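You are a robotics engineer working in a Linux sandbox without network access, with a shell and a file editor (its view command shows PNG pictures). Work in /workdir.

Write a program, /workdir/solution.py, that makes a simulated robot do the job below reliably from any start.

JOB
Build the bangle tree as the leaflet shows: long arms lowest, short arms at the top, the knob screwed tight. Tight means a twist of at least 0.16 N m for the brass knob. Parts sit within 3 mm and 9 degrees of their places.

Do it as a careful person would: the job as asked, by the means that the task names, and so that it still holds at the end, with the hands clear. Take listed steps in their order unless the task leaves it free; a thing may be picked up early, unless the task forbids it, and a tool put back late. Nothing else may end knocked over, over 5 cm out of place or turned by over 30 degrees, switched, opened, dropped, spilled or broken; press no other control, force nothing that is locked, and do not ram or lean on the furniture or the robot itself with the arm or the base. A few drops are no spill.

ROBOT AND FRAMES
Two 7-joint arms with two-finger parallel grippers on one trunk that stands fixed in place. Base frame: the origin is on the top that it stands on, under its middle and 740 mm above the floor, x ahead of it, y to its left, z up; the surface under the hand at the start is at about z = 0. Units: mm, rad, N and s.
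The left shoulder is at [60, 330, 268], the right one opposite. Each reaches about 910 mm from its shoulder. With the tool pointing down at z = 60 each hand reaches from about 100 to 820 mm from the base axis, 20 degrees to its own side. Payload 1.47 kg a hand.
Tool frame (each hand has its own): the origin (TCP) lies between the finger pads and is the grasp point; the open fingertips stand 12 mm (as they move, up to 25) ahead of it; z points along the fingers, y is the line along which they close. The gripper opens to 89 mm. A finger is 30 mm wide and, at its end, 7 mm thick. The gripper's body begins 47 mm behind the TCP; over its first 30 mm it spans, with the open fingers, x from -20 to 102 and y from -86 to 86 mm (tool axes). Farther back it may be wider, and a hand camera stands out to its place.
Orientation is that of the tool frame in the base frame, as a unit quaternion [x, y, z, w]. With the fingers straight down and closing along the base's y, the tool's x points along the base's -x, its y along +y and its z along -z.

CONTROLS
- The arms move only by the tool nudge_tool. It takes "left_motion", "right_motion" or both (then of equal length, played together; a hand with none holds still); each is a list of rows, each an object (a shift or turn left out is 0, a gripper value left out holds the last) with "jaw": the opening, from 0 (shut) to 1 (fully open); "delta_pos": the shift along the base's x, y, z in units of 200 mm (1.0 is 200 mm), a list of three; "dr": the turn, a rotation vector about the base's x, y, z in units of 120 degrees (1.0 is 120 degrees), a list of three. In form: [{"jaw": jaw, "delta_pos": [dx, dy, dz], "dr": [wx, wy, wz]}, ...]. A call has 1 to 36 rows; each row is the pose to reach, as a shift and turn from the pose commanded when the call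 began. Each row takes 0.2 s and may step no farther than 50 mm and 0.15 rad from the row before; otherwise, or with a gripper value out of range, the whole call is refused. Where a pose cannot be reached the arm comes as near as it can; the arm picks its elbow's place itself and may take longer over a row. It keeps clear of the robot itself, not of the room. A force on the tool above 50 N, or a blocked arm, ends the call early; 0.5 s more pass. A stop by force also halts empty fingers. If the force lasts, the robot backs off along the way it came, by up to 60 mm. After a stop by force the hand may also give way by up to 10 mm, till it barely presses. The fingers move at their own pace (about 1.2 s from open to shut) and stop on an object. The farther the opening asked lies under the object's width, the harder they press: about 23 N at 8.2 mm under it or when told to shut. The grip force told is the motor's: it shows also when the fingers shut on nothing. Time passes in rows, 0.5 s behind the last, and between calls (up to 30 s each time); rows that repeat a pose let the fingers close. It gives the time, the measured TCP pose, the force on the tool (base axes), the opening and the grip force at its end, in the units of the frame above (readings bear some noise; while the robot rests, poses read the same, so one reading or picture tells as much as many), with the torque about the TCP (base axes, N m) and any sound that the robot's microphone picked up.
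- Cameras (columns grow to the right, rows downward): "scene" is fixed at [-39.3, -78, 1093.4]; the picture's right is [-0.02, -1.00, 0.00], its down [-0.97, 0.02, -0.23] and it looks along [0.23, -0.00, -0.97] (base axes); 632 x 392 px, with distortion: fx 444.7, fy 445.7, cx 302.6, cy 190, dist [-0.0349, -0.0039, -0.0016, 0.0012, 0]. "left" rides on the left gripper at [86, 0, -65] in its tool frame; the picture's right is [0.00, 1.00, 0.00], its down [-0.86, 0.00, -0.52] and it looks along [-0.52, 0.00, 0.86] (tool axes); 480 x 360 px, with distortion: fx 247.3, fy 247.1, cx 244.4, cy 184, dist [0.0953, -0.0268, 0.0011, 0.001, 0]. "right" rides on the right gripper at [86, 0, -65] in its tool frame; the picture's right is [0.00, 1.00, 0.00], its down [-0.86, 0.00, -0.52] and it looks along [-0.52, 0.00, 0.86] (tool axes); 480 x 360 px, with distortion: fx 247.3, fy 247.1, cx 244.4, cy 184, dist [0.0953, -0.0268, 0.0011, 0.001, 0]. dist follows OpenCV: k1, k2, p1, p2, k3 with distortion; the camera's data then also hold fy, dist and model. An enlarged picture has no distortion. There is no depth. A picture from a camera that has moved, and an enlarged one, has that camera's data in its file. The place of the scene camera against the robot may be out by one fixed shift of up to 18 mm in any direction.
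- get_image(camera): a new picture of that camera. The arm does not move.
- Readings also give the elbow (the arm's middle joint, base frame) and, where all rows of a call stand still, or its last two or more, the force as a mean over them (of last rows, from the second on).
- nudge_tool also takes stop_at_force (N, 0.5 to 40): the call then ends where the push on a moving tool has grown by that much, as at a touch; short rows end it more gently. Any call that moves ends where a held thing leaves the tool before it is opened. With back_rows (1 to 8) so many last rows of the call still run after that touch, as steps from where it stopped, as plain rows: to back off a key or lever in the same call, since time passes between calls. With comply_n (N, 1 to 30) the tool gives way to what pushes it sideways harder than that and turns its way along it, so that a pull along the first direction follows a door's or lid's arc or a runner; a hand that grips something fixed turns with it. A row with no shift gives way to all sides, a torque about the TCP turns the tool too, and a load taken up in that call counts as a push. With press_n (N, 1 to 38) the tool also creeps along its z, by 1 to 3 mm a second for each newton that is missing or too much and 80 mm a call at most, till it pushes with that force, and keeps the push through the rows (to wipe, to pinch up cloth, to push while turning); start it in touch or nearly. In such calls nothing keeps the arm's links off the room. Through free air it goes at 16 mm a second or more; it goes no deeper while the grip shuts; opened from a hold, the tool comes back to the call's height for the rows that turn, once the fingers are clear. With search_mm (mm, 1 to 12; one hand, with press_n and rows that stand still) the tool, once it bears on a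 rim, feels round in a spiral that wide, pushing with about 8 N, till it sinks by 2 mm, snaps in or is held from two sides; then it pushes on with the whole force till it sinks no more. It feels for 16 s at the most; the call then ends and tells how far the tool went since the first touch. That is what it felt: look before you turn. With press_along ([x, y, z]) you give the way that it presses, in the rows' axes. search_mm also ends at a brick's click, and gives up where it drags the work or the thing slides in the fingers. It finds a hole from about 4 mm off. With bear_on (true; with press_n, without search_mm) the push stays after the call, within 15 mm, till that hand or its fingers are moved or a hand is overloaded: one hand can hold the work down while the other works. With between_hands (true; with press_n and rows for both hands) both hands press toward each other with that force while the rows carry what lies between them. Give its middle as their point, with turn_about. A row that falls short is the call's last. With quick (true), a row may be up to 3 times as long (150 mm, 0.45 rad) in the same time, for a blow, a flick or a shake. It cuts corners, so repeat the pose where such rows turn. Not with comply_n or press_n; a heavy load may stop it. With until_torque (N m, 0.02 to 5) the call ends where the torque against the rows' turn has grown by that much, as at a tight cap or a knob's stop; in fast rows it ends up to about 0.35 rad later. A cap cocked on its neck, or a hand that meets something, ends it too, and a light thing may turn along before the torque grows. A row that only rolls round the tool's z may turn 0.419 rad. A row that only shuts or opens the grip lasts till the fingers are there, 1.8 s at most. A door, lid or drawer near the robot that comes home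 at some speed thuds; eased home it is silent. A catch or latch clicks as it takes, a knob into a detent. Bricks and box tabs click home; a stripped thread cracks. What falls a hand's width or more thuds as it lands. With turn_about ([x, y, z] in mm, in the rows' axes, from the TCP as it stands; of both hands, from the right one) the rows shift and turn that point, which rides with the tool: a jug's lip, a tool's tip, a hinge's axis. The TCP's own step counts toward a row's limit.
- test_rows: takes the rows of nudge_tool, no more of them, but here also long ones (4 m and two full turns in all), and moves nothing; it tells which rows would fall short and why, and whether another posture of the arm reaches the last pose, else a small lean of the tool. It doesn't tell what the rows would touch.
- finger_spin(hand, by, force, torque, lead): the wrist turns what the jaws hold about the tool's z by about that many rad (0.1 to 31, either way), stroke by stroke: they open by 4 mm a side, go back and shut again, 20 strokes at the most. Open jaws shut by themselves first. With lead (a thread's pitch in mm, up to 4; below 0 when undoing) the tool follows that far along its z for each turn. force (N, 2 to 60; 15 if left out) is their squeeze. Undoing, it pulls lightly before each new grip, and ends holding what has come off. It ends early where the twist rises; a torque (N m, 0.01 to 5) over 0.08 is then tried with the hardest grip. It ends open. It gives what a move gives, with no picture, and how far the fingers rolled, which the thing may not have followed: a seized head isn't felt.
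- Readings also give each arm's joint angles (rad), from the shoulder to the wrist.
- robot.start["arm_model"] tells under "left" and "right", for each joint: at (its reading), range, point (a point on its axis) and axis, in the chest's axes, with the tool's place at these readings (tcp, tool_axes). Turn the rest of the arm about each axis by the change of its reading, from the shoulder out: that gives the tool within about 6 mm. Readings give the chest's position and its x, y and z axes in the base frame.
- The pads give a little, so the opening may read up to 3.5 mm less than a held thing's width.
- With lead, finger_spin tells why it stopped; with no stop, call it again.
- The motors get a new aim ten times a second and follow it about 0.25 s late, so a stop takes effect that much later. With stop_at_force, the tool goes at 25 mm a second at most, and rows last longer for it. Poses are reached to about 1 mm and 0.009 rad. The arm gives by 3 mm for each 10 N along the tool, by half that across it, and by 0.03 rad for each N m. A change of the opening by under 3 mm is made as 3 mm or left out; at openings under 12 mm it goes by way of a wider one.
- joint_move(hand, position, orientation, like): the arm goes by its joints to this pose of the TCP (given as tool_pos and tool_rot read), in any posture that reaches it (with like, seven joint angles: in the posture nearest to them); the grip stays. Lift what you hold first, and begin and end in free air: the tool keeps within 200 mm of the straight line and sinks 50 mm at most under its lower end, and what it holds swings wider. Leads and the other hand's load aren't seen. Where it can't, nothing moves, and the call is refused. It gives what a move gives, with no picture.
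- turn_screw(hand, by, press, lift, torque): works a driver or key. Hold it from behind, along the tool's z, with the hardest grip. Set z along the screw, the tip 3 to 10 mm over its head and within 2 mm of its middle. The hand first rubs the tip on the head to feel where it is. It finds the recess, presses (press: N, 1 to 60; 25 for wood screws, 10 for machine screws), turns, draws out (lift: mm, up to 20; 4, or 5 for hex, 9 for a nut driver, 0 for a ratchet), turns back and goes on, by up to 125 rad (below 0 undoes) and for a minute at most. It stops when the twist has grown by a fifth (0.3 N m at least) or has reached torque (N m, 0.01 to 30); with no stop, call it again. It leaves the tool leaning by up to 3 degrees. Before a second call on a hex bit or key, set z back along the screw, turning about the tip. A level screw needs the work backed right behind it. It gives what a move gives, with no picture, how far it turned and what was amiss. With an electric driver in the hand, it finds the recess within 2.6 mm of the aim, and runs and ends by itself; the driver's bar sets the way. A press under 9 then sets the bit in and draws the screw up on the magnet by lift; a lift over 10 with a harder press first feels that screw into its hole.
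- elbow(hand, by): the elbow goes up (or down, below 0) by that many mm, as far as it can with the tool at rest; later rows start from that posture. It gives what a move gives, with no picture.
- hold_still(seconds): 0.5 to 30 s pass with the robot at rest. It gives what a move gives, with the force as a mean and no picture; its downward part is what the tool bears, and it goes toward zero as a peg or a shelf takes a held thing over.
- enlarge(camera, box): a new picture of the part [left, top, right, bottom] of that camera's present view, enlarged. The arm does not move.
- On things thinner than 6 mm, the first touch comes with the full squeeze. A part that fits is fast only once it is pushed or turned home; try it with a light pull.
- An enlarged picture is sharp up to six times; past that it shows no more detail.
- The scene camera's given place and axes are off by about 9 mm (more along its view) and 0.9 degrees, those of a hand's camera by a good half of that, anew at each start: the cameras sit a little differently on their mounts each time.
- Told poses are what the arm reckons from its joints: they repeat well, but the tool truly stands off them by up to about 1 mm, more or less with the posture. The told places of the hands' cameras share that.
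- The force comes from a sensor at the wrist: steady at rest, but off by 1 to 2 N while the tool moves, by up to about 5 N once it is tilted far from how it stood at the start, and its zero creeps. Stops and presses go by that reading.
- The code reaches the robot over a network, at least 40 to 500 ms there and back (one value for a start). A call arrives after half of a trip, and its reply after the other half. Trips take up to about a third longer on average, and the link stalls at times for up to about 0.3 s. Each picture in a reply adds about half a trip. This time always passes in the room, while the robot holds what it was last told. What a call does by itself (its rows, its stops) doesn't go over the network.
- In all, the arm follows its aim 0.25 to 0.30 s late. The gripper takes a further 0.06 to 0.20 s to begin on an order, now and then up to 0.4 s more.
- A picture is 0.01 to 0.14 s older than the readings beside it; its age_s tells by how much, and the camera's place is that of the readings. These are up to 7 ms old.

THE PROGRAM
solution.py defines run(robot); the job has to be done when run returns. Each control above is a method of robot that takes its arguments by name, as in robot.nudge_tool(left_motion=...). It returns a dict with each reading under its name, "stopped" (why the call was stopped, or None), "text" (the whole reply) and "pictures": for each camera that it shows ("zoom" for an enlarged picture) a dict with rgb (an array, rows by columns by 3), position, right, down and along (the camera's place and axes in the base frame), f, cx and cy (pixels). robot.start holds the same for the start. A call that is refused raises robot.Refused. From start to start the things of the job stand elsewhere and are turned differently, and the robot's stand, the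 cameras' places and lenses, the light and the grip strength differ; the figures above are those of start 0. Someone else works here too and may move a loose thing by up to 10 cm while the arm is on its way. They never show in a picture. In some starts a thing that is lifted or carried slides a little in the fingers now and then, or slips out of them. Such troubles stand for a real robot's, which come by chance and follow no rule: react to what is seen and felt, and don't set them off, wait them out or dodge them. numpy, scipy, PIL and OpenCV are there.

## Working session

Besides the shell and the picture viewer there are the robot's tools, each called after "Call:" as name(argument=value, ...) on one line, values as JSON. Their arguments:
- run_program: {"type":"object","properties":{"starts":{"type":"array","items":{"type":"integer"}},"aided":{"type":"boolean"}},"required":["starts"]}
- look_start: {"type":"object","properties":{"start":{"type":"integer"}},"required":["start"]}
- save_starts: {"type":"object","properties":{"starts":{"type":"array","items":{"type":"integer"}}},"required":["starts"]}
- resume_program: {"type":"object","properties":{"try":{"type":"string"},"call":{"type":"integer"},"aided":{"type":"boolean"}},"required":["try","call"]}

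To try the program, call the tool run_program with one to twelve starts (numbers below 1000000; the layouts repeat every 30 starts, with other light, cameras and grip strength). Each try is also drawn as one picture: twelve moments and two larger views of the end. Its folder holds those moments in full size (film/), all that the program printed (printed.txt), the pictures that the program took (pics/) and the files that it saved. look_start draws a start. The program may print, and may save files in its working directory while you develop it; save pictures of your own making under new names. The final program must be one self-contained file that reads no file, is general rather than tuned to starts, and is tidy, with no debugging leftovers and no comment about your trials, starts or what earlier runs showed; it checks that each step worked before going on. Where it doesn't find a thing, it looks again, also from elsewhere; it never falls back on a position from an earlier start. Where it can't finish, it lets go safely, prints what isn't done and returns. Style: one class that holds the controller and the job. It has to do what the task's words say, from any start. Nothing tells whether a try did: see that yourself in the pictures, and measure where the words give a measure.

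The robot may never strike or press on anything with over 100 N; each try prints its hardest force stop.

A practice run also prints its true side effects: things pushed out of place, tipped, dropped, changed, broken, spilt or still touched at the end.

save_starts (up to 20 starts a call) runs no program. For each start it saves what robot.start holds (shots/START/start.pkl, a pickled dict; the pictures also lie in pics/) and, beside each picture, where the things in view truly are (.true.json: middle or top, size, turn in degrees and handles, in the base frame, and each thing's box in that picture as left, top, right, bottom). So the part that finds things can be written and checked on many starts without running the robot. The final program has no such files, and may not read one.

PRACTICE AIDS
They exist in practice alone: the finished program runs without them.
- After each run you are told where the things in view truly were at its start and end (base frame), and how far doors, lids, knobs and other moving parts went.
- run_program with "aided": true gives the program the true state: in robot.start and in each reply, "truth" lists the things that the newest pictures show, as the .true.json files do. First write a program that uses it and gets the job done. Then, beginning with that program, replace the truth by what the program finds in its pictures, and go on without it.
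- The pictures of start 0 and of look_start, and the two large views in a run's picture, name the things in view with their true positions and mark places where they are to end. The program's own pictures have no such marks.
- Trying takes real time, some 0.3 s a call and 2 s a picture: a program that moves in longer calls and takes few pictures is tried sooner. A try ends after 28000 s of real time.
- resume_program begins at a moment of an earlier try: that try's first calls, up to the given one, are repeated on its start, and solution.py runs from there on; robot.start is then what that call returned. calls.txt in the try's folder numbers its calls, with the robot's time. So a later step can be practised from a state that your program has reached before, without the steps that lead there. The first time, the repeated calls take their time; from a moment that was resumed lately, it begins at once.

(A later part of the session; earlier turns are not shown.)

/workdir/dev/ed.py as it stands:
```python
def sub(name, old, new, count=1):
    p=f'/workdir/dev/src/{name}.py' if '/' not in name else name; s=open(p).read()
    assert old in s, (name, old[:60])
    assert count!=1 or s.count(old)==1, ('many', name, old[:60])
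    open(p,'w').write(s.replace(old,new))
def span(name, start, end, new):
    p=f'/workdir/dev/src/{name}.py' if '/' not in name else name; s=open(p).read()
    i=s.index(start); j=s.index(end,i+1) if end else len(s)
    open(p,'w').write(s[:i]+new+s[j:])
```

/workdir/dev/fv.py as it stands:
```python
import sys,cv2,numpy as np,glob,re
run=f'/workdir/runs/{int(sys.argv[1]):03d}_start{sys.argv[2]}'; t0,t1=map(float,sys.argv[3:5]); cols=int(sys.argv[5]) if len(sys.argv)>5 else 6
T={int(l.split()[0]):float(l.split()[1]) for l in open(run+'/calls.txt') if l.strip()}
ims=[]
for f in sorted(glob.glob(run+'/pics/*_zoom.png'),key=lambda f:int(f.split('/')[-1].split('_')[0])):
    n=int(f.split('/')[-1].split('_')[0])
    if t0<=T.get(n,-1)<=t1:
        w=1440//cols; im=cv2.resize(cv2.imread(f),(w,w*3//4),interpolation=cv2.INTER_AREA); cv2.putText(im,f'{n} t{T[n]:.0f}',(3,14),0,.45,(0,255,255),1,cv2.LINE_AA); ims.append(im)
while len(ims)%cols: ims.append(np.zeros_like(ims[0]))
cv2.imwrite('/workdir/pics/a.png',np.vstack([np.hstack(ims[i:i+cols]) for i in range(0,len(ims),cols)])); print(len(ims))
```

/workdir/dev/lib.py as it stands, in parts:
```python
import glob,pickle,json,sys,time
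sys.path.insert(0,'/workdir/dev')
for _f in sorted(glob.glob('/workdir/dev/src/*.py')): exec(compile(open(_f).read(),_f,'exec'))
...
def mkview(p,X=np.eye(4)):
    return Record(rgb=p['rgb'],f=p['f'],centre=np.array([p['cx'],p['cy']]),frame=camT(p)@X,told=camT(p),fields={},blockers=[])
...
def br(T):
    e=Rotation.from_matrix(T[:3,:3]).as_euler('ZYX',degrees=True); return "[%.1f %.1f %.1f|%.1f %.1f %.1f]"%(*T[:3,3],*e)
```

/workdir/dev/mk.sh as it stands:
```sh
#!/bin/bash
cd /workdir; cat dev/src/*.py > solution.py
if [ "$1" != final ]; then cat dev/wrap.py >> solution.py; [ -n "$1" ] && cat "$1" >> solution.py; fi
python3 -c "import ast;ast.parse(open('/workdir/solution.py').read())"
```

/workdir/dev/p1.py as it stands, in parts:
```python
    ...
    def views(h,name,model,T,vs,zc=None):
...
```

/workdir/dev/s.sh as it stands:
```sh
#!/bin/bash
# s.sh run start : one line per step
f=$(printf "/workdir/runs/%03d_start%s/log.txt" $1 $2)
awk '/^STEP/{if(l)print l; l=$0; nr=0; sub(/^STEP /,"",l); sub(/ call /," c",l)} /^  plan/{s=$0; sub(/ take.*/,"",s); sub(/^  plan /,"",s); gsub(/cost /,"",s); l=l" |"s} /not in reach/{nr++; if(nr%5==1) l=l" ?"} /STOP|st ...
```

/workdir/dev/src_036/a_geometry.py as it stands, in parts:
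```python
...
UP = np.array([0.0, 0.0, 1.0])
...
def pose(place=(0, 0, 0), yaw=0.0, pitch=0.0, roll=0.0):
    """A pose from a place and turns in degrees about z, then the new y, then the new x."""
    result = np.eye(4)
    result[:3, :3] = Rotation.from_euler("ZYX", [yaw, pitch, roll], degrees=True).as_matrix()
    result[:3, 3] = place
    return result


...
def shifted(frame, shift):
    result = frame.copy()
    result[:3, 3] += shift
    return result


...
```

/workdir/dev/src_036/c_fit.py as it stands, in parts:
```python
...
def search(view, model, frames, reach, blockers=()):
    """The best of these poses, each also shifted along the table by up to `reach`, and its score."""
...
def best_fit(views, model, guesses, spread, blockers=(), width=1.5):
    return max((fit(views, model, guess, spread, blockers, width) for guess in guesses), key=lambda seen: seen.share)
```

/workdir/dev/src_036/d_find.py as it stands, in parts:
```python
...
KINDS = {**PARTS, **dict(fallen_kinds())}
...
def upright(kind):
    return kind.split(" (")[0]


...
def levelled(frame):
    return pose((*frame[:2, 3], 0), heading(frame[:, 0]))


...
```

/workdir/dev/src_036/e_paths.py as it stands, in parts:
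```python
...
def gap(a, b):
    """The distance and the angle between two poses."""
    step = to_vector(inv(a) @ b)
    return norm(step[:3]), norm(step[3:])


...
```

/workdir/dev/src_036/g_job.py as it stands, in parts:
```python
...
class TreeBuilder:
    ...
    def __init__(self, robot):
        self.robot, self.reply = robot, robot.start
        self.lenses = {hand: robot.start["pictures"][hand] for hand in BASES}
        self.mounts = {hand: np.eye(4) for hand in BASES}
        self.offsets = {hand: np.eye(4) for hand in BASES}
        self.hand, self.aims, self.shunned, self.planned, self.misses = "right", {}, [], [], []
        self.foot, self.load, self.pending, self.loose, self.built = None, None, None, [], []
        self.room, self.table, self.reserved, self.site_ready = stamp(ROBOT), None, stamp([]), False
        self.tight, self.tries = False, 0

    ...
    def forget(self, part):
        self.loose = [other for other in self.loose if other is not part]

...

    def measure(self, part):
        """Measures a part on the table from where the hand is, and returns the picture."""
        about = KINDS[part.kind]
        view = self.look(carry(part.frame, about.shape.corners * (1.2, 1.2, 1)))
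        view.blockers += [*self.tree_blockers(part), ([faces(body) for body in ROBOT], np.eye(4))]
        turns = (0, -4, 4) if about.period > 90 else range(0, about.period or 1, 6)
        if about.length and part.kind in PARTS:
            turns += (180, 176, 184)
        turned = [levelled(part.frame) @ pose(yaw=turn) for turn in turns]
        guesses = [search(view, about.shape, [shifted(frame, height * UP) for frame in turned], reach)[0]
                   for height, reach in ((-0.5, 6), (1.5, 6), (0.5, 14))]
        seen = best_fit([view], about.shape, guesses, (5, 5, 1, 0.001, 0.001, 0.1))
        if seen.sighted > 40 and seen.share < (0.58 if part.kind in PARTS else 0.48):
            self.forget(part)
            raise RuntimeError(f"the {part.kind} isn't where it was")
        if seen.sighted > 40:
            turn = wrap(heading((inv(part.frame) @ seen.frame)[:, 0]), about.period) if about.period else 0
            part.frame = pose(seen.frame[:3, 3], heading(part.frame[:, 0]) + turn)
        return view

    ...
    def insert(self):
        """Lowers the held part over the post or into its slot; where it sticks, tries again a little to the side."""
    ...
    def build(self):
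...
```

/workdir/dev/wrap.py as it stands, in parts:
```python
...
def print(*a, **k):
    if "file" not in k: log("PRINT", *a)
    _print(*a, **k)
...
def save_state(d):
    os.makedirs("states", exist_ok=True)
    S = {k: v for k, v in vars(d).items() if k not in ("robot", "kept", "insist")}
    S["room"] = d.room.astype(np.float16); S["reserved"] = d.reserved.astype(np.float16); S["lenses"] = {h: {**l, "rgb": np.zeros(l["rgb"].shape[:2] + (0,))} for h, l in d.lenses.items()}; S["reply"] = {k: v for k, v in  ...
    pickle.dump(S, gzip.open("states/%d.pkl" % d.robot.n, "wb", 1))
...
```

View /workdir/pics/a.png

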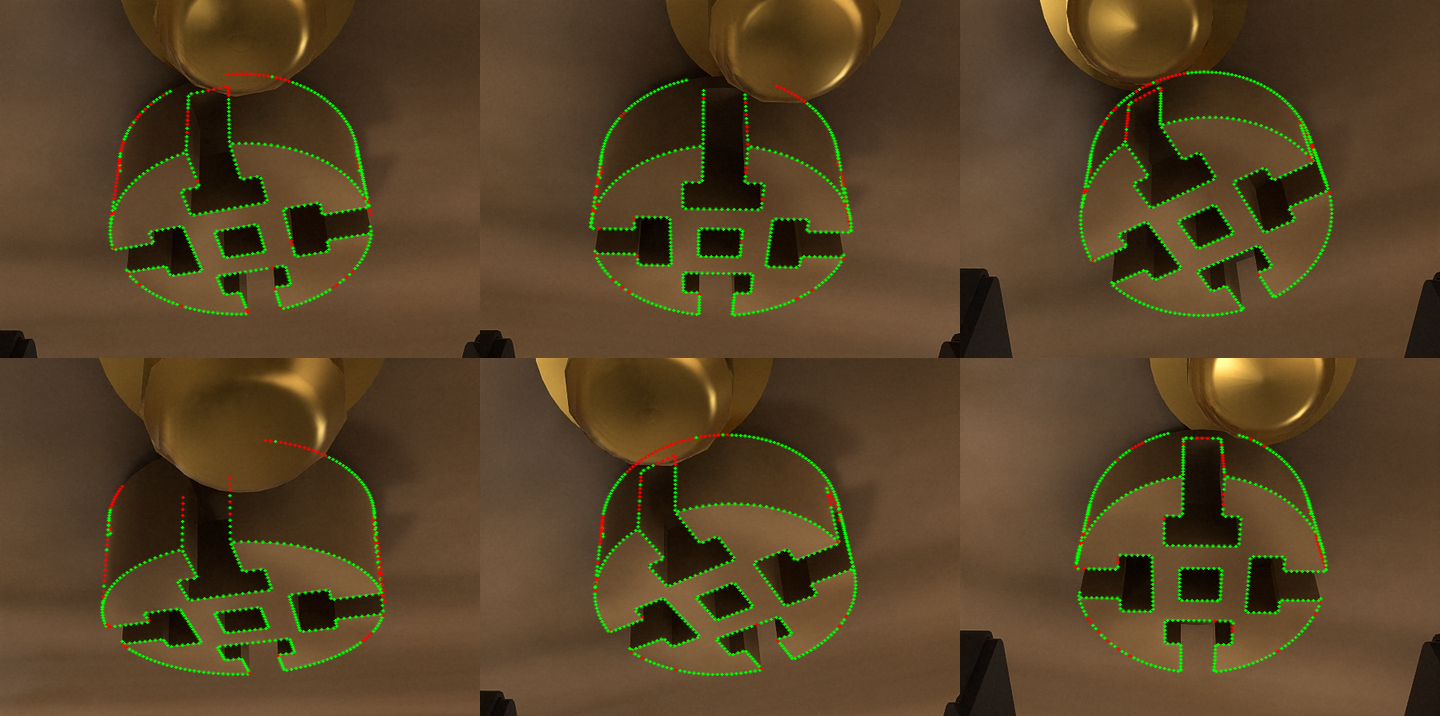

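```bash
cd /workdir; sed -n 1,60p dev/src/d_find.py; python3 dev/fv.py 37 31 330 1160 12
```

```text
# ------------------------------------------------------------------ finding things

def round_kind(model, colour, count, rings, period, width, floor):
    return Record(shape=model, colour=colour, count=count, rings=rings, period=period, width=width, floor=floor,
                  length=0, side=0, askew=False)


def arm_kind(length, colour):
    return altered(round_kind(arm_shape(length), colour, 4, None, 360, 8.0, 3.0), length=length)


# rings: the radii and the height of circles to look for; period: the turn after which it looks the same, 0 for any;
# width and floor: how wide it is for the fingers, and how far these stay above the table.
PARTS = {
    "foot": round_kind(foot_shape(), "white", 1, ((74.7,), 15.6), 0, 8.9, 150.0),
    "dish": round_kind(dish_shape(), "white", 1, ((56.0,), 13.0), 0, 32.0, 15.0),
    "spool": round_kind(spool_shape(), "white", 2, ((24.0, 7.0), 32.0), 0, 48.0, 2.5),
    "pale hub": round_kind(hub_shape(0), "wood", 2, ((29.0,), 11.0), 90, 58.0, 2.5),
    "dark hub": round_kind(hub_shape(45), "dark", 1, ((29.0,), 11.0), 90, 58.0, 2.5),
    "knob": round_kind(knob_shape(), "brass", 1, ((23.0,), 3.9), 0, 29.5, 6.5),
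    "long arm": arm_kind(103, "green"),
    "medium arm": arm_kind(84, "pink"),
    "short arm": arm_kind(65, "blue"),
}


def fallen_kinds():
    """The ways in which a dropped part may lie, each a kind of its own. Askew is any way that no model fits."""
    def fallen(kind, turn, middle, **changes):
        about = PARTS[kind]
        model = arm_shape(about.length, foot=0.3) if about.length else about.shape
        return altered(about, shape=lying(model, turn, middle), floor=2.0, **changes)

    yield "spool (on its side)", fallen("spool", pose(pitch=90), 16, rings=None, period=180)
    yield "knob (on its side)", fallen("knob", pose(pitch=115.3), 2, rings=None, period=360, width=46.0)
    yield "knob (upside down)", fallen("knob", pose(pitch=167.5), 2, rings=None, period=360, width=46.0)
    for kind in ("pale hub", "dark hub"):
        yield f"{kind} (upside down)", fallen(kind, pose(pitch=180), 11)
    for kind in ("spool", "pale hub", "dark hub", "knob"):
        width = 2 * PARTS[kind].shape.corners[:, 0].max()
        yield f"{kind} (askew)", altered(PARTS[kind], width=width + 6, floor=2.0, askew=True)
    for kind in ("long arm", "medium arm", "short arm"):
        length = PARTS[kind].length
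        for word, side in (("left", -1), ("right", 1)):
            turn = pose(pitch=np.degrees(4 / (length - 7)), roll=90 * side)
            yield f"{kind} (on its {word} side)", fallen(kind, turn, 9, width=18.0, side=side)
        yield f"{kind} (upside down)", fallen(kind, pose(pitch=-np.degrees(10.6 / (length - 5)), roll=180), 9)
        lump = shape([], [box((-length / 2, length / 2), (-9, 9), (0, 22))])
        yield f"{kind} (askew)", altered(PARTS[kind], shape=lump, width=22.0, floor=2.0, askew=True)


KINDS = {**PARTS, **dict(fallen_kinds())}
ON_TABLE = (20, 20, 3, 0.01, 0.01, 0.3)


def upright(kind):
    return kind.split(" (")[0]


def tints(view):
84
```

```bash
cd /workdir; python3 - <<'E'
import sys; sys.path.insert(0,'/workdir/dev')
from ed import *
sub('g_job','''        self.hand, self.aims, self.shunned, self.planned, self.misses = "right", {}, [], [], []
''','''        self.hand, self.aims = "right", {}
        self.shunned, self.planned, self.misses, self.doubts = [], [], [], []
''')
sub('g_job','''    def measure(self, part):
        """Measures a part on the table from where the hand is, and returns the picture."""''','''    def doubt(self, part):
        """Gives up a part that doesn't show in its place; if it was found there again before, it must lie askew."""
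        askew = f"{upright(part.kind)} (askew)"
        if askew in KINDS and any(gap(part.frame, frame)[0] < 6 for frame in self.doubts):
            part.kind, self.site_ready = askew, False
        else:
            self.doubts.append(part.frame)
            self.forget(part)
        raise RuntimeError(f"the {part.kind} isn't where it was")

    def measure(self, part):
        """Measures a part that stands on the table or leans on a neighbour, and returns the picture."""''')
sub('g_job','''            self.forget(part)
            raise RuntimeError(f"the {part.kind} isn't where it was")
        if seen.sighted > 40:''','''            seen = best_fit([view], about.shape, guesses, (5, 5, 2, 0.02, 0.02, 0.1), width=2.5)
            if seen.share < 0.7:
                self.doubt(part)
        if seen.sighted > 40:''')
E
cat > dev/t_hub.py <<'E'
from lib import *
def load(n,run='/workdir/runs/037_start31'):
    p=json.load(open(f'{run}/pics/{n}_zoom.json')); p['rgb']=cv2.imread(f'{run}/pics/{n}_zoom.png')[:,:,::-1].copy(); return mkview(p)
m=KINDS['pale hub'].shape
def trial(v,m,frame,turns):
    turned=[levelled(frame)@pose(yaw=t) for t in turns]
    G=[search(v,m,[shifted(f,h*UP) for f in turned],r)[0] for h,r in ((-.5,6),(1.5,6),(.5,14))]
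    a=best_fit([v],m,G,(5,5,1,.001,.001,.1)); b=best_fit([v],m,G,(5,5,2,.02,.02,.1),width=2.5); return a,b
for n in (1074,1110,1150,1189,1227,1264,1303,1340,1378):
    v=load(n); v.frame=shifted(v.frame,3.5*UP); a,b=trial(v,m,pose((353,-365,0),8),range(0,90,6)); print(n,'%.2f %.2f'%(a.share,b.share),br(b.frame))
# parts that were truly gone or lay otherwise, in earlier runs
import re
for run in sorted(glob.glob('/workdir/runs/03[0146]_*')):
    L=open(run+'/log.txt').read().split('\n'); V=None
    for i,l in enumerate(L):
        k=re.match(r"PRINT Setback: the (.*) isn't where it was",l); f=re.match(r"\s+fit \[(\d+)\] .* share (\S+) n .* \[(\S+) (\S+) (\S+)\|(\S+) ",L[i-1])
        if k and f and k[1] in KINDS and k[1]!='foot':
            V=V or {x['number']:x for x in pickle.load(open(run+'/views.pkl','rb'))}; v=Record(**V[int(f[1])],fields={}); A=KINDS[k[1]]
            a,b=trial(v,A.shape,pose((float(f[3]),float(f[4]),0),float(f[6])),(0,-4,4,180,176,184) if A.period>90 else range(0,A.period or 1,6))
            print(run[-11:],k[1],'%.2f %.2f'%(a.share,b.share),b.sighted,end=' | ')
E
cd dev; python3 t_hub.py
```

```text
1074 0.38 0.84 [351.9 -365.7 1.6|8.2 -4.1 -1.0]
1110 0.47 0.85 [353.8 -365.3 1.7|8.2 -4.2 -1.0]
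1150 0.40 0.89 [351.4 -366.4 2.1|8.1 -4.0 -1.0]
1189 0.32 0.78 [351.0 -365.6 1.4|8.3 -4.1 -1.1]
1227 0.40 0.85 [350.2 -366.0 1.5|8.2 -3.9 -1.1]
1264 0.52 0.86 [354.6 -364.9 2.2|8.0 -4.2 -0.9]
1303 0.50 0.88 [352.9 -366.3 2.3|8.1 -4.1 -1.1]
1340 0.35 0.85 [349.1 -365.4 1.1|8.3 -3.9 -1.1]
1378 0.40 0.84 [352.6 -365.5 1.2|8.3 -4.2 -1.0]
031_start20 dish 0.19 0.19 409 | 031_start20 dark hub 0.29 0.23 538 | 031_start20 dark hub 0.15 0.18 504 | 031_start20 dark hub 0.26 0.26 513 | 031_start20 dark hub 0.32 0.31 538 | 031_start20 dark hub 0.13 0.14 539 | 031_start24 medium arm 0.20 0.23 237 | 034_start38 long arm 0.48 0.68 266 | 034_start39 medium arm 0.17 0.17 279 | 034_start42 medium arm 0.22 0.30 114 | 034_start43 medium arm 0.04 0.08 154 | 034_start50 pale hub 0.14 0.14 541 | 
```

View /workdir/pics/a.png

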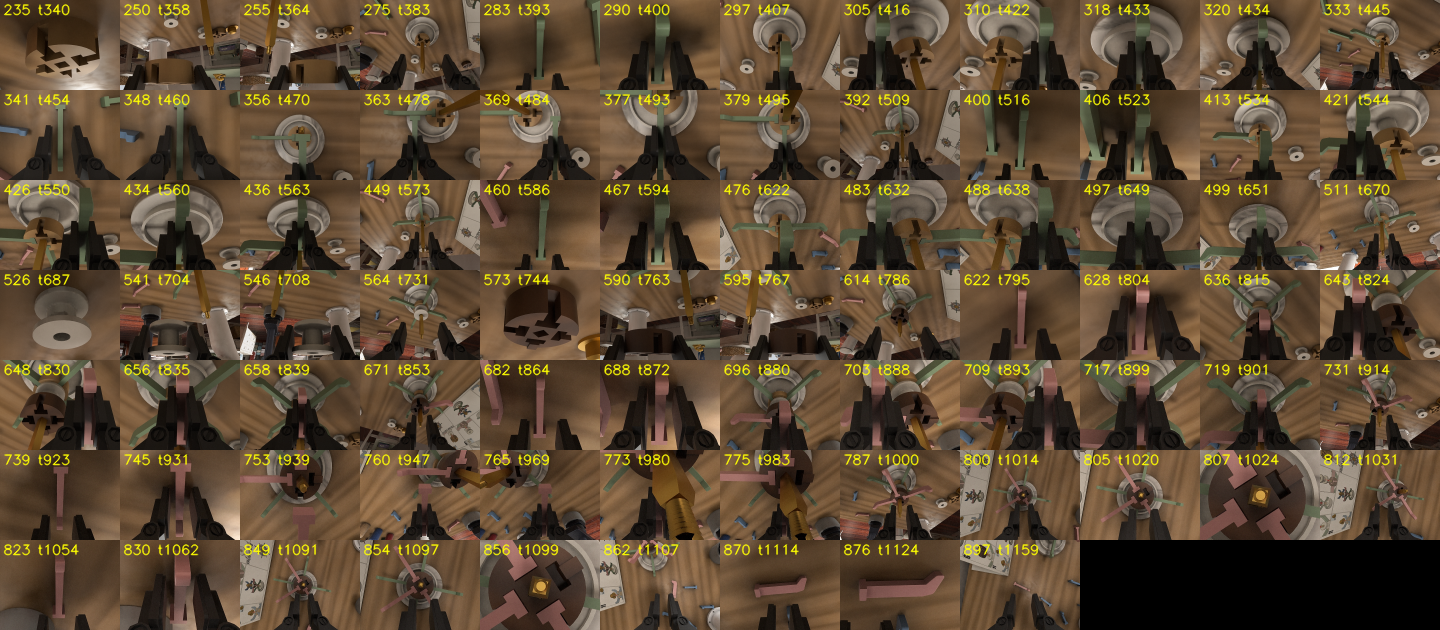

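```bash
cd /workdir; python3 - <<'E'
import sys; sys.path.insert(0,'/workdir/dev')
from ed import *
sub('g_job','''            if seen.share < 0.7:
                self.doubt(part)''','''            if about.length or seen.share < 0.7:
                self.doubt(part)''')
sub('g_job','''"""Gives up a part that doesn't show in its place; if it was found there again before, it must lie askew."""''','''"""Gives up a part that doesn't show in its place; if that happened there before, it must lie askew."""''')
sub('g_job','''"""Measures a part that stands on the table or leans on a neighbour, and returns the picture."""''','''"""Measures a part on the table, where a round one may lean on a neighbour, and returns the picture."""''')
E
grep "^STEP [12] " runs/036_start52/log.txt
c=$(grep -m1 "^STEP 1 pale" runs/036_start52/log.txt | awk '{print $NF}')
cat > dev/job_doubt.py <<E
RESUME=("036_start52",$c)
def JOB(d):
    d.doubts=[]; real=d.measure; left={"pale hub":2,"long arm":2}; spot_={}
    def measure(part):
        here=spot_.setdefault(part.kind,part.frame)
        if left.get(part.kind) and gap(here,part.frame)[0]<10:
            left[part.kind]-=1; d.doubt(part)
        return real(part)
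    d.measure=measure
    add=d.add
    def only(kind,seat):
        if left.get(kind) and kind in spot_:
            keep=d.loose; others=[p for p in keep if p.kind==kind and gap(spot_[kind],p.frame)[0]>10]
            plans=d.plans; d.plans=lambda part,*a: [] if any(part is o for o in others) else plans(part,*a)
            try: return add(kind,seat)
            finally: del d.plans
        if len(d.built)>=3: raise SystemError("enough")
        return add(kind,seat)
    d.add=only
    d.build()
E
sed -i 's/if k not in ("robot", "kept", "insist")/if k not in ("robot", "kept", "insist", "measure", "add", "plans")/' dev/wrap.py
dev/mk.sh dev/job_doubt.py; echo $c
```

```text
STEP 1 pale hub t 310.4 call 202
STEP 2 long arm t 368.8 call 247
202
```

Call:
resume_program(try="036_start52", call=202)

```text
start 52: the program ran to its end; ended at 723 s after 287 calls; force stops 0; side effects: none; picture: runs/038_start52/film.png
truly, at the start (base frame, mm): marble foot middle [404.0, -429.0, 98.0], turned -71.0 degrees; pin dish middle [426.0, -640.0, 20.0], turned -65.0 degrees; pale hub middle [132.0, -444.0, 11.0], turned -78.0 degrees; long arm middle [383.0, -298.0, 14.0], turned 174.0 degrees; long arm middle [443.0, -241.0, 14.0], turned 15.0 degrees; long arm middle [403.0, -197.0, 14.0], turned 0.0 degrees; long arm middle [461.0, -152.0, 14.0], turned 14.0 degrees; spool middle [262.0, -392.0, 16.0], turned -170.0 degrees; dark hub middle [101.0, -693.0, 11.0], turned -22.0 degrees; medium arm middle [444.0, -90.0, 14.0], turned 1.0 degrees; medium arm middle [345.0, -29.0, 14.0], turned -178.0 degrees; medium arm middle [206.0, -336.0, 14.0], turned 6.0 degrees; medium arm middle [302.0, -194.0, 14.0], turned 105.0 degrees; spool middle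 [503.0, -799.0, 16.0], turned -36.0 degrees; pale hub middle [256.0, -644.0, 11.0], turned 177.0 degrees; short arm middle [220.0, -164.0, 14.0], turned 34.0 degrees
truly, at the end (base frame, mm): marble foot middle [355.0, -489.0, 98.0], turned -74.0 degrees; pin dish middle [355.0, -488.0, 36.0], turned -49.0 degrees; pale hub middle [132.0, -444.0, 11.0], turned -78.0 degrees; long arm middle [383.0, -298.0, 14.0], turned 174.0 degrees; long arm middle [443.0, -241.0, 14.0], turned 15.0 degrees; long arm middle [415.0, -472.0, 72.0], turned 16.0 degrees; long arm middle [560.0, -139.0, 14.0], turned 59.0 degrees; spool middle [169.0, -643.0, 16.0], turned 100.0 degrees; dark hub middle [101.0, -693.0, 11.0], turned -22.0 degrees; medium arm middle [444.0, -90.0, 14.0], turned 1.0 degrees; medium arm middle [345.0, -29.0, 14.0], turned -178.0 degrees; medium arm middle [206.0, -336.0, 14.0], turned 6.0 degrees; medium arm middle [302.0, -194.0, 14.0], turned 105.0 degrees; spool middle [503.0, -799.0, 16.0], turned -36.0 degrees; pale hub middle [355.0, -489.0, 67.0], turned 106.0 degrees; short arm middle [192.0, -248.0, 14.0], turned -27.0 degrees
Setback: the pale hub isn't where it was
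Setback: the pale hub (askew) isn't where it was
Setback: the long arm isn't where it was
Setback: the long arm (askew) isn't where it was
SystemError: enough
```

```bash
cd /workdir; dev/s.sh 38 52; grep -n "identify\|^  plan" runs/038_start52/log.txt | cut -c1-190
```

```text
1 pale hub t 310.4 c202 |pale hub right fit 1.4 !!the pale hub isn't where it was
1 - t 354.8 c236
1 pale hub t 354.8 c236 |pale hub right fit 1.3 !!the pale hub (askew) isn't where it was
1 - t 392.1 c263 |pale hub (askew) right move 2.4 s
1 pale hub t 445.4 c291 |pale hub right fit 1.4 s
2 long arm t 508.8 c336 |long arm right fit 2.0 !!the long arm isn't where it was
2 - t 556.2 c371
2 long arm t 556.2 c371 |long arm right fit 2.4 !!the long arm (askew) isn't where it was
2 - t 598.3 c402 |long arm (askew) right move 7.4 s
2 long arm t 659.8 c436 |long arm right fit 1.6
3 long arm t 722.6 c489 !!SystemError: enough
2:  plan pale hub right fit cost 1.4 take [268.2 -645.7 28.2|-2.9 40.0 180.0] give [358.0 -501.4 84.2|-73.7 40.0 180.0]
18:      identify 29 pale hub [255.3 -644.3 0.0|-3.1 0.0 0.0] -> ('pale hub', '[254.8 -643.5 0.0|-3.1 0.0 0.0]', '0.28')
22:  plan pale hub right fit cost 1.3 take [260.8 -655.3 28.2|-63.1 40.0 180.0] give [363.7 -498.1 84.2|-43.6 40.0 180.0]
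37:  plan pale hub (askew) right move cost 2.4 take [254.8 -643.5 21.0|-48.1 0.0 180.0] give [320.0 -660.0 21.0|-48.1 0.0 180.0]
51:      identify 35 pale hub [320.1 -661.6 0.0|-3.2 0.0 0.0] -> ('pale hub', '[319.7 -660.7 0.0|-3.0 0.0 0.0]', '0.29')
53:  plan pale hub right fit cost 1.4 take [332.2 -664.8 28.2|-18.0 40.0 180.0] give [354.6 -502.0 84.2|-88.4 40.0 180.0]
83:  plan long arm right fit cost 2.0 take [466.2 -150.7 31.4|14.2 24.0 180.0] give [373.4 -555.4 91.4|-74.1 24.0 180.0]
102:      identify 44 long arm [460.0 -152.6 0.0|14.2 0.0 0.0] -> ('long arm', '[459.5 -152.3 0.0|13.9 0.0 0.0]', '0.81')
106:  plan long arm right fit cost 2.4 take [461.0 -152.0 29.9|13.9 12.0 180.0] give [372.4 -551.1 89.9|-73.9 12.0 180.0]
123:  plan long arm (askew) right move cost 7.4 take [447.6 -155.3 29.1|13.9 15.0 180.0] give [553.6 -150.5 29.1|58.9 15.0 180.0]
142:      identify 50 long arm [559.8 -138.9 0.0|58.9 0.0 0.0] -> ('long arm', '[558.7 -139.2 0.0|58.7 0.0 0.0]', '0.48')
144:  plan long arm right fit cost 1.6 take [403.9 -198.7 29.9|-0.4 12.0 180.0] give [416.4 -471.1 89.9|16.1 12.0 180.0]
```

```bash
cd /workdir; rm -rf dev/src_038; cp -r dev/src dev/src_038; dev/mk.sh final; awk 'length>120' solution.py | wc -l; tail -4 solution.py; md5sum solution.py
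```

```text
0


def run(robot):
    TreeBuilder(robot).build()
b3432a3bdaca6cadefb9a0e67813dd52  solution.py
```

Call:
run_program(starts=[45,47,48,51,53,54])

```text
start 45: the program ran to its end; ended at 1960 s after 1562 calls; force stops 0; side effects: none; picture: runs/039_start45/film.png
truly, at the start (base frame, mm): marble foot middle [275.0, -228.0, 98.0], turned -14.0 degrees; pin dish middle [339.0, -460.0, 20.0], turned 75.0 degrees; pale hub middle [112.0, -200.0, 11.0], turned 174.0 degrees; long arm middle [340.0, -90.0, 14.0], turned 8.0 degrees; long arm middle [283.0, -8.0, 14.0], turned -33.0 degrees; long arm middle [404.0, -16.0, 14.0], turned -6.0 degrees; long arm middle [430.0, 101.0, 14.0], turned 2.0 degrees; spool middle [210.0, -516.0, 16.0], turned -40.0 degrees; medium arm middle [314.0, 111.0, 14.0], turned -70.0 degrees; medium arm middle [302.0, 226.0, 14.0], turned -177.0 degrees; medium arm middle [172.0, -80.0, 14.0], turned -54.0 degrees; medium arm middle [13.0, -135.0, 14.0], turned 152.0 degrees; pale hub middle [416.0, -577.0, 11.0], turned -100.0 degrees; short arm middle [119.0, 10.0, 14.0], turned -6.0 degrees; short arm middle [135.0, 61.0, 14.0], turned 31.0 degrees; short arm middle [225.0, 161.0, 14.0], turned 19.0 degrees
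truly, at the end (base frame, mm): marble foot middle [307.0, -116.0, 98.0], turned -6.0 degrees; pin dish middle [307.0, -116.0, 36.0], turned -163.0 degrees; pale hub middle [307.0, -116.0, 175.0], turned 174.0 degrees; long arm middle [244.0, -109.0, 73.0], turned 173.0 degrees; long arm middle [370.0, -123.0, 73.0], turned -7.0 degrees; long arm middle [315.0, -53.0, 73.0], turned 83.0 degrees; long arm middle [299.0, -178.0, 73.0], turned -97.0 degrees; spool middle [306.0, -115.0, 94.0], turned -15.0 degrees; dark hub middle [306.0, -116.0, 121.0], turned -51.0 degrees; medium arm middle [340.0, -158.0, 127.0], turned -51.0 degrees; medium arm middle [348.0, -82.0, 127.0], turned 39.0 degrees; medium arm middle [265.0, -149.0, 127.0], turned -141.0 degrees; medium arm middle [273.0, -74.0, 127.0], turned 129.0 degrees; spool middle [307.0, -116.0, 148.0], turned -130.0 degrees; pale hub middle [307.0, -116.0, 67.0], turned 83.0 degrees; short arm middle [311.0, -72.0, 181.0], turned 84.0 degrees
Setback: the right hand didn't get there: stopped in row 9 (right hand): the held thing left the tool; the commanded pose is now the measured one
Setback: the right hand would fall short
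Setback: the short arm has shifted in the fingers
Setback: the right hand didn't get there: stopped in row 6 (right hand): the held thing left the tool; the commanded pose is now the measured one
The tree is built and its knob is tight.

start 47: the program ran to its end; ended at 1551 s after 1166 calls; force stops 0; side effects: none; picture: runs/039_start47/film.png
truly, at the start (base frame, mm): marble foot middle [308.0, -131.0, 98.0], turned 164.0 degrees; pin dish middle [436.0, -334.0, 20.0], turned 88.0 degrees; pale hub middle [217.0, -300.0, 11.0], turned 43.0 degrees; long arm middle [413.0, -6.0, 14.0], turned -7.0 degrees; long arm middle [235.0, 70.0, 14.0], turned -178.0 degrees; long arm middle [381.0, 92.0, 14.0], turned -21.0 degrees; long arm middle [462.0, 167.0, 14.0], turned 15.0 degrees; spool middle [317.0, -497.0, 16.0], turned -63.0 degrees; dark hub middle [167.0, -105.0, 11.0], turned -96.0 degrees; medium arm middle [292.0, 221.0, 14.0], turned 82.0 degrees; medium arm middle [392.0, 265.0, 14.0], turned 37.0 degrees; medium arm middle [268.0, 12.0, 14.0], turned 8.0 degrees; medium arm middle [102.0, 51.0, 14.0], turned -124.0 degrees; spool middle [211.0, -420.0, 16.0], turned -149.0 degrees; pale hub middle [317.0, -332.0, 11.0], turned 26.0 degrees; short arm middle [224.0, 103.0, 14.0], turned 0.0 degrees
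truly, at the end (base frame, mm): marble foot middle [308.0, -131.0, 98.0], turned 163.0 degrees; pin dish middle [308.0, -131.0, 36.0], turned -113.0 degrees; pale hub middle [307.0, -131.0, 175.0], turned 74.0 degrees; long arm middle [368.0, -148.0, 73.0], turned -16.0 degrees; long arm middle [290.0, -192.0, 73.0], turned -106.0 degrees; long arm middle [325.0, -71.0, 73.0], turned 74.0 degrees; long arm middle [247.0, -113.0, 73.0], turned 164.0 degrees; spool middle [307.0, -131.0, 94.0], turned -69.0 degrees; dark hub middle [308.0, -131.0, 121.0], turned -63.0 degrees; medium arm middle [355.0, -106.0, 127.0], turned 27.0 degrees; medium arm middle [333.0, -178.0, 127.0], turned -63.0 degrees; medium arm middle [283.0, -83.0, 127.0], turned 117.0 degrees; medium arm middle [260.0, -156.0, 127.0], turned -153.0 degrees; spool middle [308.0, -131.0, 148.0], turned -114.0 degrees; pale hub middle [307.0, -131.0, 67.0], turned 74.0 degrees; short arm middle [320.0, -89.0, 181.0], turned 74.0 degrees
The tree is built and its knob is tight.

start 48: the program ran to its end; ended at 1817 s after 1475 calls; force stops 0; side effects: none; picture: runs/039_start48/film.png
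truly, at the start (base frame, mm): marble foot middle [365.0, -281.0, 98.0], turned 112.0 degrees; pin dish middle [335.0, -478.0, 20.0], turned 88.0 degrees; pale hub middle [148.0, -175.0, 11.0], turned 126.0 degrees; long arm middle [413.0, -106.0, 14.0], turned 40.0 degrees; long arm middle [378.0, -31.0, 14.0], turned 3.0 degrees; long arm middle [419.0, 14.0, 14.0], turned -1.0 degrees; long arm middle [421.0, 50.0, 14.0], turned 0.0 degrees; spool middle [148.0, -555.0, 16.0], turned 84.0 degrees; dark hub middle [189.0, -342.0, 11.0], turned 147.0 degrees; medium arm middle [481.0, 92.0, 14.0], turned 176.0 degrees; medium arm middle [310.0, 119.0, 14.0], turned 118.0 degrees; medium arm middle [255.0, -101.0, 14.0], turned 59.0 degrees; medium arm middle [81.0, -67.0, 14.0], turned 74.0 degrees; pale hub middle [482.0, -536.0, 11.0], turned 118.0 degrees; short arm middle [317.0, 13.0, 14.0], turned -6.0 degrees; short arm middle [203.0, 24.0, 14.0], turned -35.0 degrees
truly, at the end (base frame, mm): marble foot middle [365.0, -281.0, 98.0], turned 110.0 degrees; pin dish middle [365.0, -281.0, 36.0], turned 48.0 degrees; pale hub middle [365.0, -281.0, 175.0], turned 112.0 degrees; long arm middle [424.0, -260.0, 73.0], turned 20.0 degrees; long arm middle [386.0, -341.0, 73.0], turned -70.0 degrees; long arm middle [343.0, -222.0, 73.0], turned 110.0 degrees; long arm middle [306.0, -303.0, 73.0], turned -160.0 degrees; spool middle [365.0, -281.0, 94.0], turned 121.0 degrees; dark hub middle [365.0, -282.0, 121.0], turned -114.0 degrees; medium arm middle [343.0, -331.0, 127.0], turned -114.0 degrees; medium arm middle [387.0, -233.0, 127.0], turned 66.0 degrees; medium arm middle [414.0, -303.0, 127.0], turned -24.0 degrees; medium arm middle [316.0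, -260.0, 127.0], turned 156.0 degrees; spool middle [365.0, -281.0, 148.0], turned -106.0 degrees; pale hub middle [365.0, -281.0, 67.0], turned -70.0 degrees; short arm middle [406.0, -265.0, 181.0], turned 22.0 degrees
Setback: the right hand didn't get there: stopped in row 9 (right hand): the held thing left the tool; the commanded pose is now the measured one
Setback: the long arm has shifted in the fingers
Setback: the right hand didn't get there: stopped in row 6 (right hand): the held thing left the tool; the commanded pose is now the measured one
Setback: the short arm has shifted in the fingers
The tree is built and its knob is tight.

start 51: the program ran to its end; ended at 2118 s after 1614 calls; force stops 0; side effects: none; picture: runs/039_start51/film.png
truly, at the start (base frame, mm): marble foot middle [401.0, -71.0, 98.0], turned 92.0 degrees; pin dish middle [393.0, -238.0, 20.0], turned 177.0 degrees; pale hub middle [161.0, -232.0, 11.0], turned -90.0 degrees; long arm middle [293.0, 95.0, 14.0], turned -10.0 degrees; long arm middle [435.0, 85.0, 14.0], turned 5.0 degrees; long arm middle [414.0, 204.0, 14.0], turned 5.0 degrees; long arm middle [389.0, 151.0, 14.0], turned -19.0 degrees; spool middle [263.0, -213.0, 16.0], turned -75.0 degrees; dark hub middle [201.0, -95.0, 11.0], turned -148.0 degrees; medium arm middle [447.0, 287.0, 14.0], turned 1.0 degrees; medium arm middle [436.0, 341.0, 14.0], turned -12.0 degrees; medium arm middle [228.0, 7.0, 14.0], turned -151.0 degrees; medium arm middle [97.0, 66.0, 14.0], turned 146.0 degrees; spool middle [541.0, -331.0, 16.0], turned 112.0 degrees; pale hub middle [280.0, -384.0, 11.0], turned 111.0 degrees; short arm middle [284.0, 193.0, 14.0], turned 1.0 degrees
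truly, at the end (base frame, mm): marble foot middle [341.0, -81.0, 98.0], turned 86.0 degrees; pin dish middle [341.0, -81.0, 36.0], turned -161.0 degrees; pale hub middle [341.0, -81.0, 175.0], turned -94.0 degrees; long arm middle [404.0, -85.0, 73.0], turned -4.0 degrees; long arm middle [278.0, -77.0, 73.0], turned 176.0 degrees; long arm middle [337.0, -144.0, 73.0], turned -94.0 degrees; long arm middle [345.0, -19.0, 73.0], turned 86.0 degrees; spool middle [341.0, -81.0, 148.0], turned -71.0 degrees; dark hub middle [341.0, -81.0, 121.0], turned -50.0 degrees; medium arm middle [382.0, -47.0, 127.0], turned 40.0 degrees; medium arm middle [375.0, -122.0, 127.0], turned -50.0 degrees; medium arm middle [300.0, -115.0, 127.0], turned -140.0 degrees; medium arm middle [307.0, -40.0, 127.0], turned 130.0 degrees; spool middle [341.0, -81.0, 94.0], turned -177.0 degrees; pale hub middle [341.0, -81.0, 67.0], turned -94.0 degrees; short arm middle [344.0, -37.0, 181.0], turned 86.0 degrees
Setback: the fingers missed the long arm
Setback: the long arm has shifted in the fingers
Setback: the right hand didn't get there: stopped in row 6 (right hand): the held thing left the tool; the commanded pose is now the measured one
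Setback: the medium arm has shifted in the fingers
Setback: the short arm has shifted in the fingers
The tree is built and its knob is tight.

start 53: the program ran to its end; ended at 1532 s after 1235 calls; force stops 0; side effects: none; picture: runs/039_start53/film.png
truly, at the start (base frame, mm): marble foot middle [297.0, -131.0, 98.0], turned 48.0 degrees; pin dish middle [456.0, -441.0, 20.0], turned -92.0 degrees; pale hub middle [209.0, -298.0, 11.0], turned -76.0 degrees; long arm middle [459.0, 20.0, 14.0], turned -87.0 degrees; long arm middle [356.0, 46.0, 14.0], turned -1.0 degrees; long arm middle [363.0, 118.0, 14.0], turned 148.0 degrees; long arm middle [525.0, 137.0, 14.0], turned 80.0 degrees; spool middle [410.0, -310.0, 16.0], turned -164.0 degrees; dark hub middle [114.0, -205.0, 11.0], turned 166.0 degrees; medium arm middle [371.0, 217.0, 14.0], turned 15.0 degrees; medium arm middle [475.0, 236.0, 14.0], turned -174.0 degrees; medium arm middle [301.0, 8.0, 14.0], turned 6.0 degrees; medium arm middle [122.0, -8.0, 14.0], turned 13.0 degrees; spool middle [300.0, -440.0, 16.0], turned -78.0 degrees; short arm middle [127.0, 74.0, 14.0], turned 33.0 degrees; short arm middle [242.0, 97.0, 14.0], turned -29.0 degrees
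truly, at the end (base frame, mm): marble foot middle [296.0, -131.0, 98.0], turned 46.0 degrees; pin dish middle [296.0, -131.0, 36.0], turned -75.0 degrees; pale hub middle [296.0, -131.0, 67.0], turned -43.0 degrees; long arm middle [250.0, -87.0, 73.0], turned 137.0 degrees; long arm middle [340.0, -85.0, 73.0], turned 47.0 degrees; long arm middle [342.0, -174.0, 73.0], turned -43.0 degrees; long arm middle [253.0, -177.0, 73.0], turned -133.0 degrees; spool middle [297.0, -131.0, 148.0], turned 166.0 degrees; dark hub middle [296.0, -131.0, 121.0], turned 91.0 degrees; medium arm middle [297.0, -184.0, 127.0], turned -89.0 degrees; medium arm middle [243.0, -132.0, 127.0], turned -179.0 degrees; medium arm middle [350.0, -129.0, 127.0], turned 2.0 degrees; medium arm middle [295.0, -77.0, 127.0], turned 91.0 degrees; spool middle [296.0, -131.0, 94.0], turned -92.0 degrees; pale hub middle [296.0, -131.0, 175.0], turned 46.0 degrees; short arm middle [328.0, -161.0, 181.0], turned -44.0 degrees
Setback: the left hand would fall short
The tree is built and its knob is tight.

start 54: the program ran to its end; ended at 1889 s after 1557 calls; force stops 0; side effects: none; picture: runs/039_start54/film.png
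truly, at the start (base frame, mm): marble foot middle [291.0, -510.0, 98.0], turned -178.0 degrees; pin dish middle [353.0, -761.0, 20.0], turned 90.0 degrees; pale hub middle [201.0, -695.0, 11.0], turned -97.0 degrees; long arm middle [399.0, -383.0, 14.0], turned -6.0 degrees; long arm middle [296.0, -239.0, 14.0], turned -6.0 degrees; long arm middle [431.0, -190.0, 14.0], turned 90.0 degrees; long arm middle [341.0, -197.0, 14.0], turned 7.0 degrees; spool middle [89.0, -686.0, 16.0], turned -66.0 degrees; dark hub middle [-5.0, -677.0, 11.0], turned -111.0 degrees; medium arm middle [343.0, -159.0, 14.0], turned 0.0 degrees; medium arm middle [291.0, -84.0, 14.0], turned 131.0 degrees; medium arm middle [247.0, -381.0, 14.0], turned -35.0 degrees; medium arm middle [304.0, -281.0, 14.0], turned 2.0 degrees; spool middle [280.0, -646.0, 16.0], turned -103.0 degrees; pale hub middle [62.0, -456.0, 11.0], turned 104.0 degrees; short arm middle [188.0, -295.0, 14.0], turned -19.0 degrees
truly, at the end (base frame, mm): marble foot middle [311.0, -530.0, 98.0], turned -179.0 degrees; pin dish middle [310.0, -530.0, 36.0], turned 114.0 degrees; pale hub middle [311.0, -531.0, 67.0], turned -89.0 degrees; long arm middle [312.0, -594.0, 73.0], turned -89.0 degrees; long arm middle [248.0, -532.0, 73.0], turned -179.0 degrees; long arm middle [310.0, -468.0, 73.0], turned 91.0 degrees; long arm middle [374.0, -530.0, 73.0], turned 1.0 degrees; spool middle [311.0, -531.0, 94.0], turned -64.0 degrees; dark hub middle [311.0, -531.0, 121.0], turned -134.0 degrees; medium arm middle [350.0, -568.0, 127.0], turned -44.0 degrees; medium arm middle [272.0, -493.0, 127.0], turned 136.0 degrees; medium arm middle [348.0, -492.0, 127.0], turned 46.0 degrees; medium arm middle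 [274.0, -570.0, 127.0], turned -134.0 degrees; spool middle [311.0, -531.0, 148.0], turned -104.0 degrees; pale hub middle [311.0, -531.0, 175.0], turned -180.0 degrees; short arm middle [266.0, -531.0, 181.0], turned -180.0 degrees
Setback: the tree isn't where it was
Setback: the tree isn't where it was
Setback: the tree isn't where it was
Setback: the medium arm has shifted in the fingers
Setback: the tree isn't where it was
The tree is built and its knob is tight.
```

```bash
cd /workdir; md5sum solution.py runs/039_start54/solution.py; grep -c . runs/039_start54/calls.txt; grep "finger_spin\|joint_move" runs/039_start54/calls.txt | tr '\n' ';'; python3 dev/fv.py 37 31 0 1 6 >/dev/null 2>&1; python3 dev/fv.py 39 54 250 1150 12
```

```text
b3432a3bdaca6cadefb9a0e67813dd52  solution.py
b3432a3bdaca6cadefb9a0e67813dd52  runs/039_start54/solution.py
1557
3 5.3 s joint_move;42 50.5 s joint_move;1540 1782.1 s finger_spin;1541 1846.7 s finger_spin;1542 1872.7 s finger_spin;1557 1889.1 s joint_move;96
```

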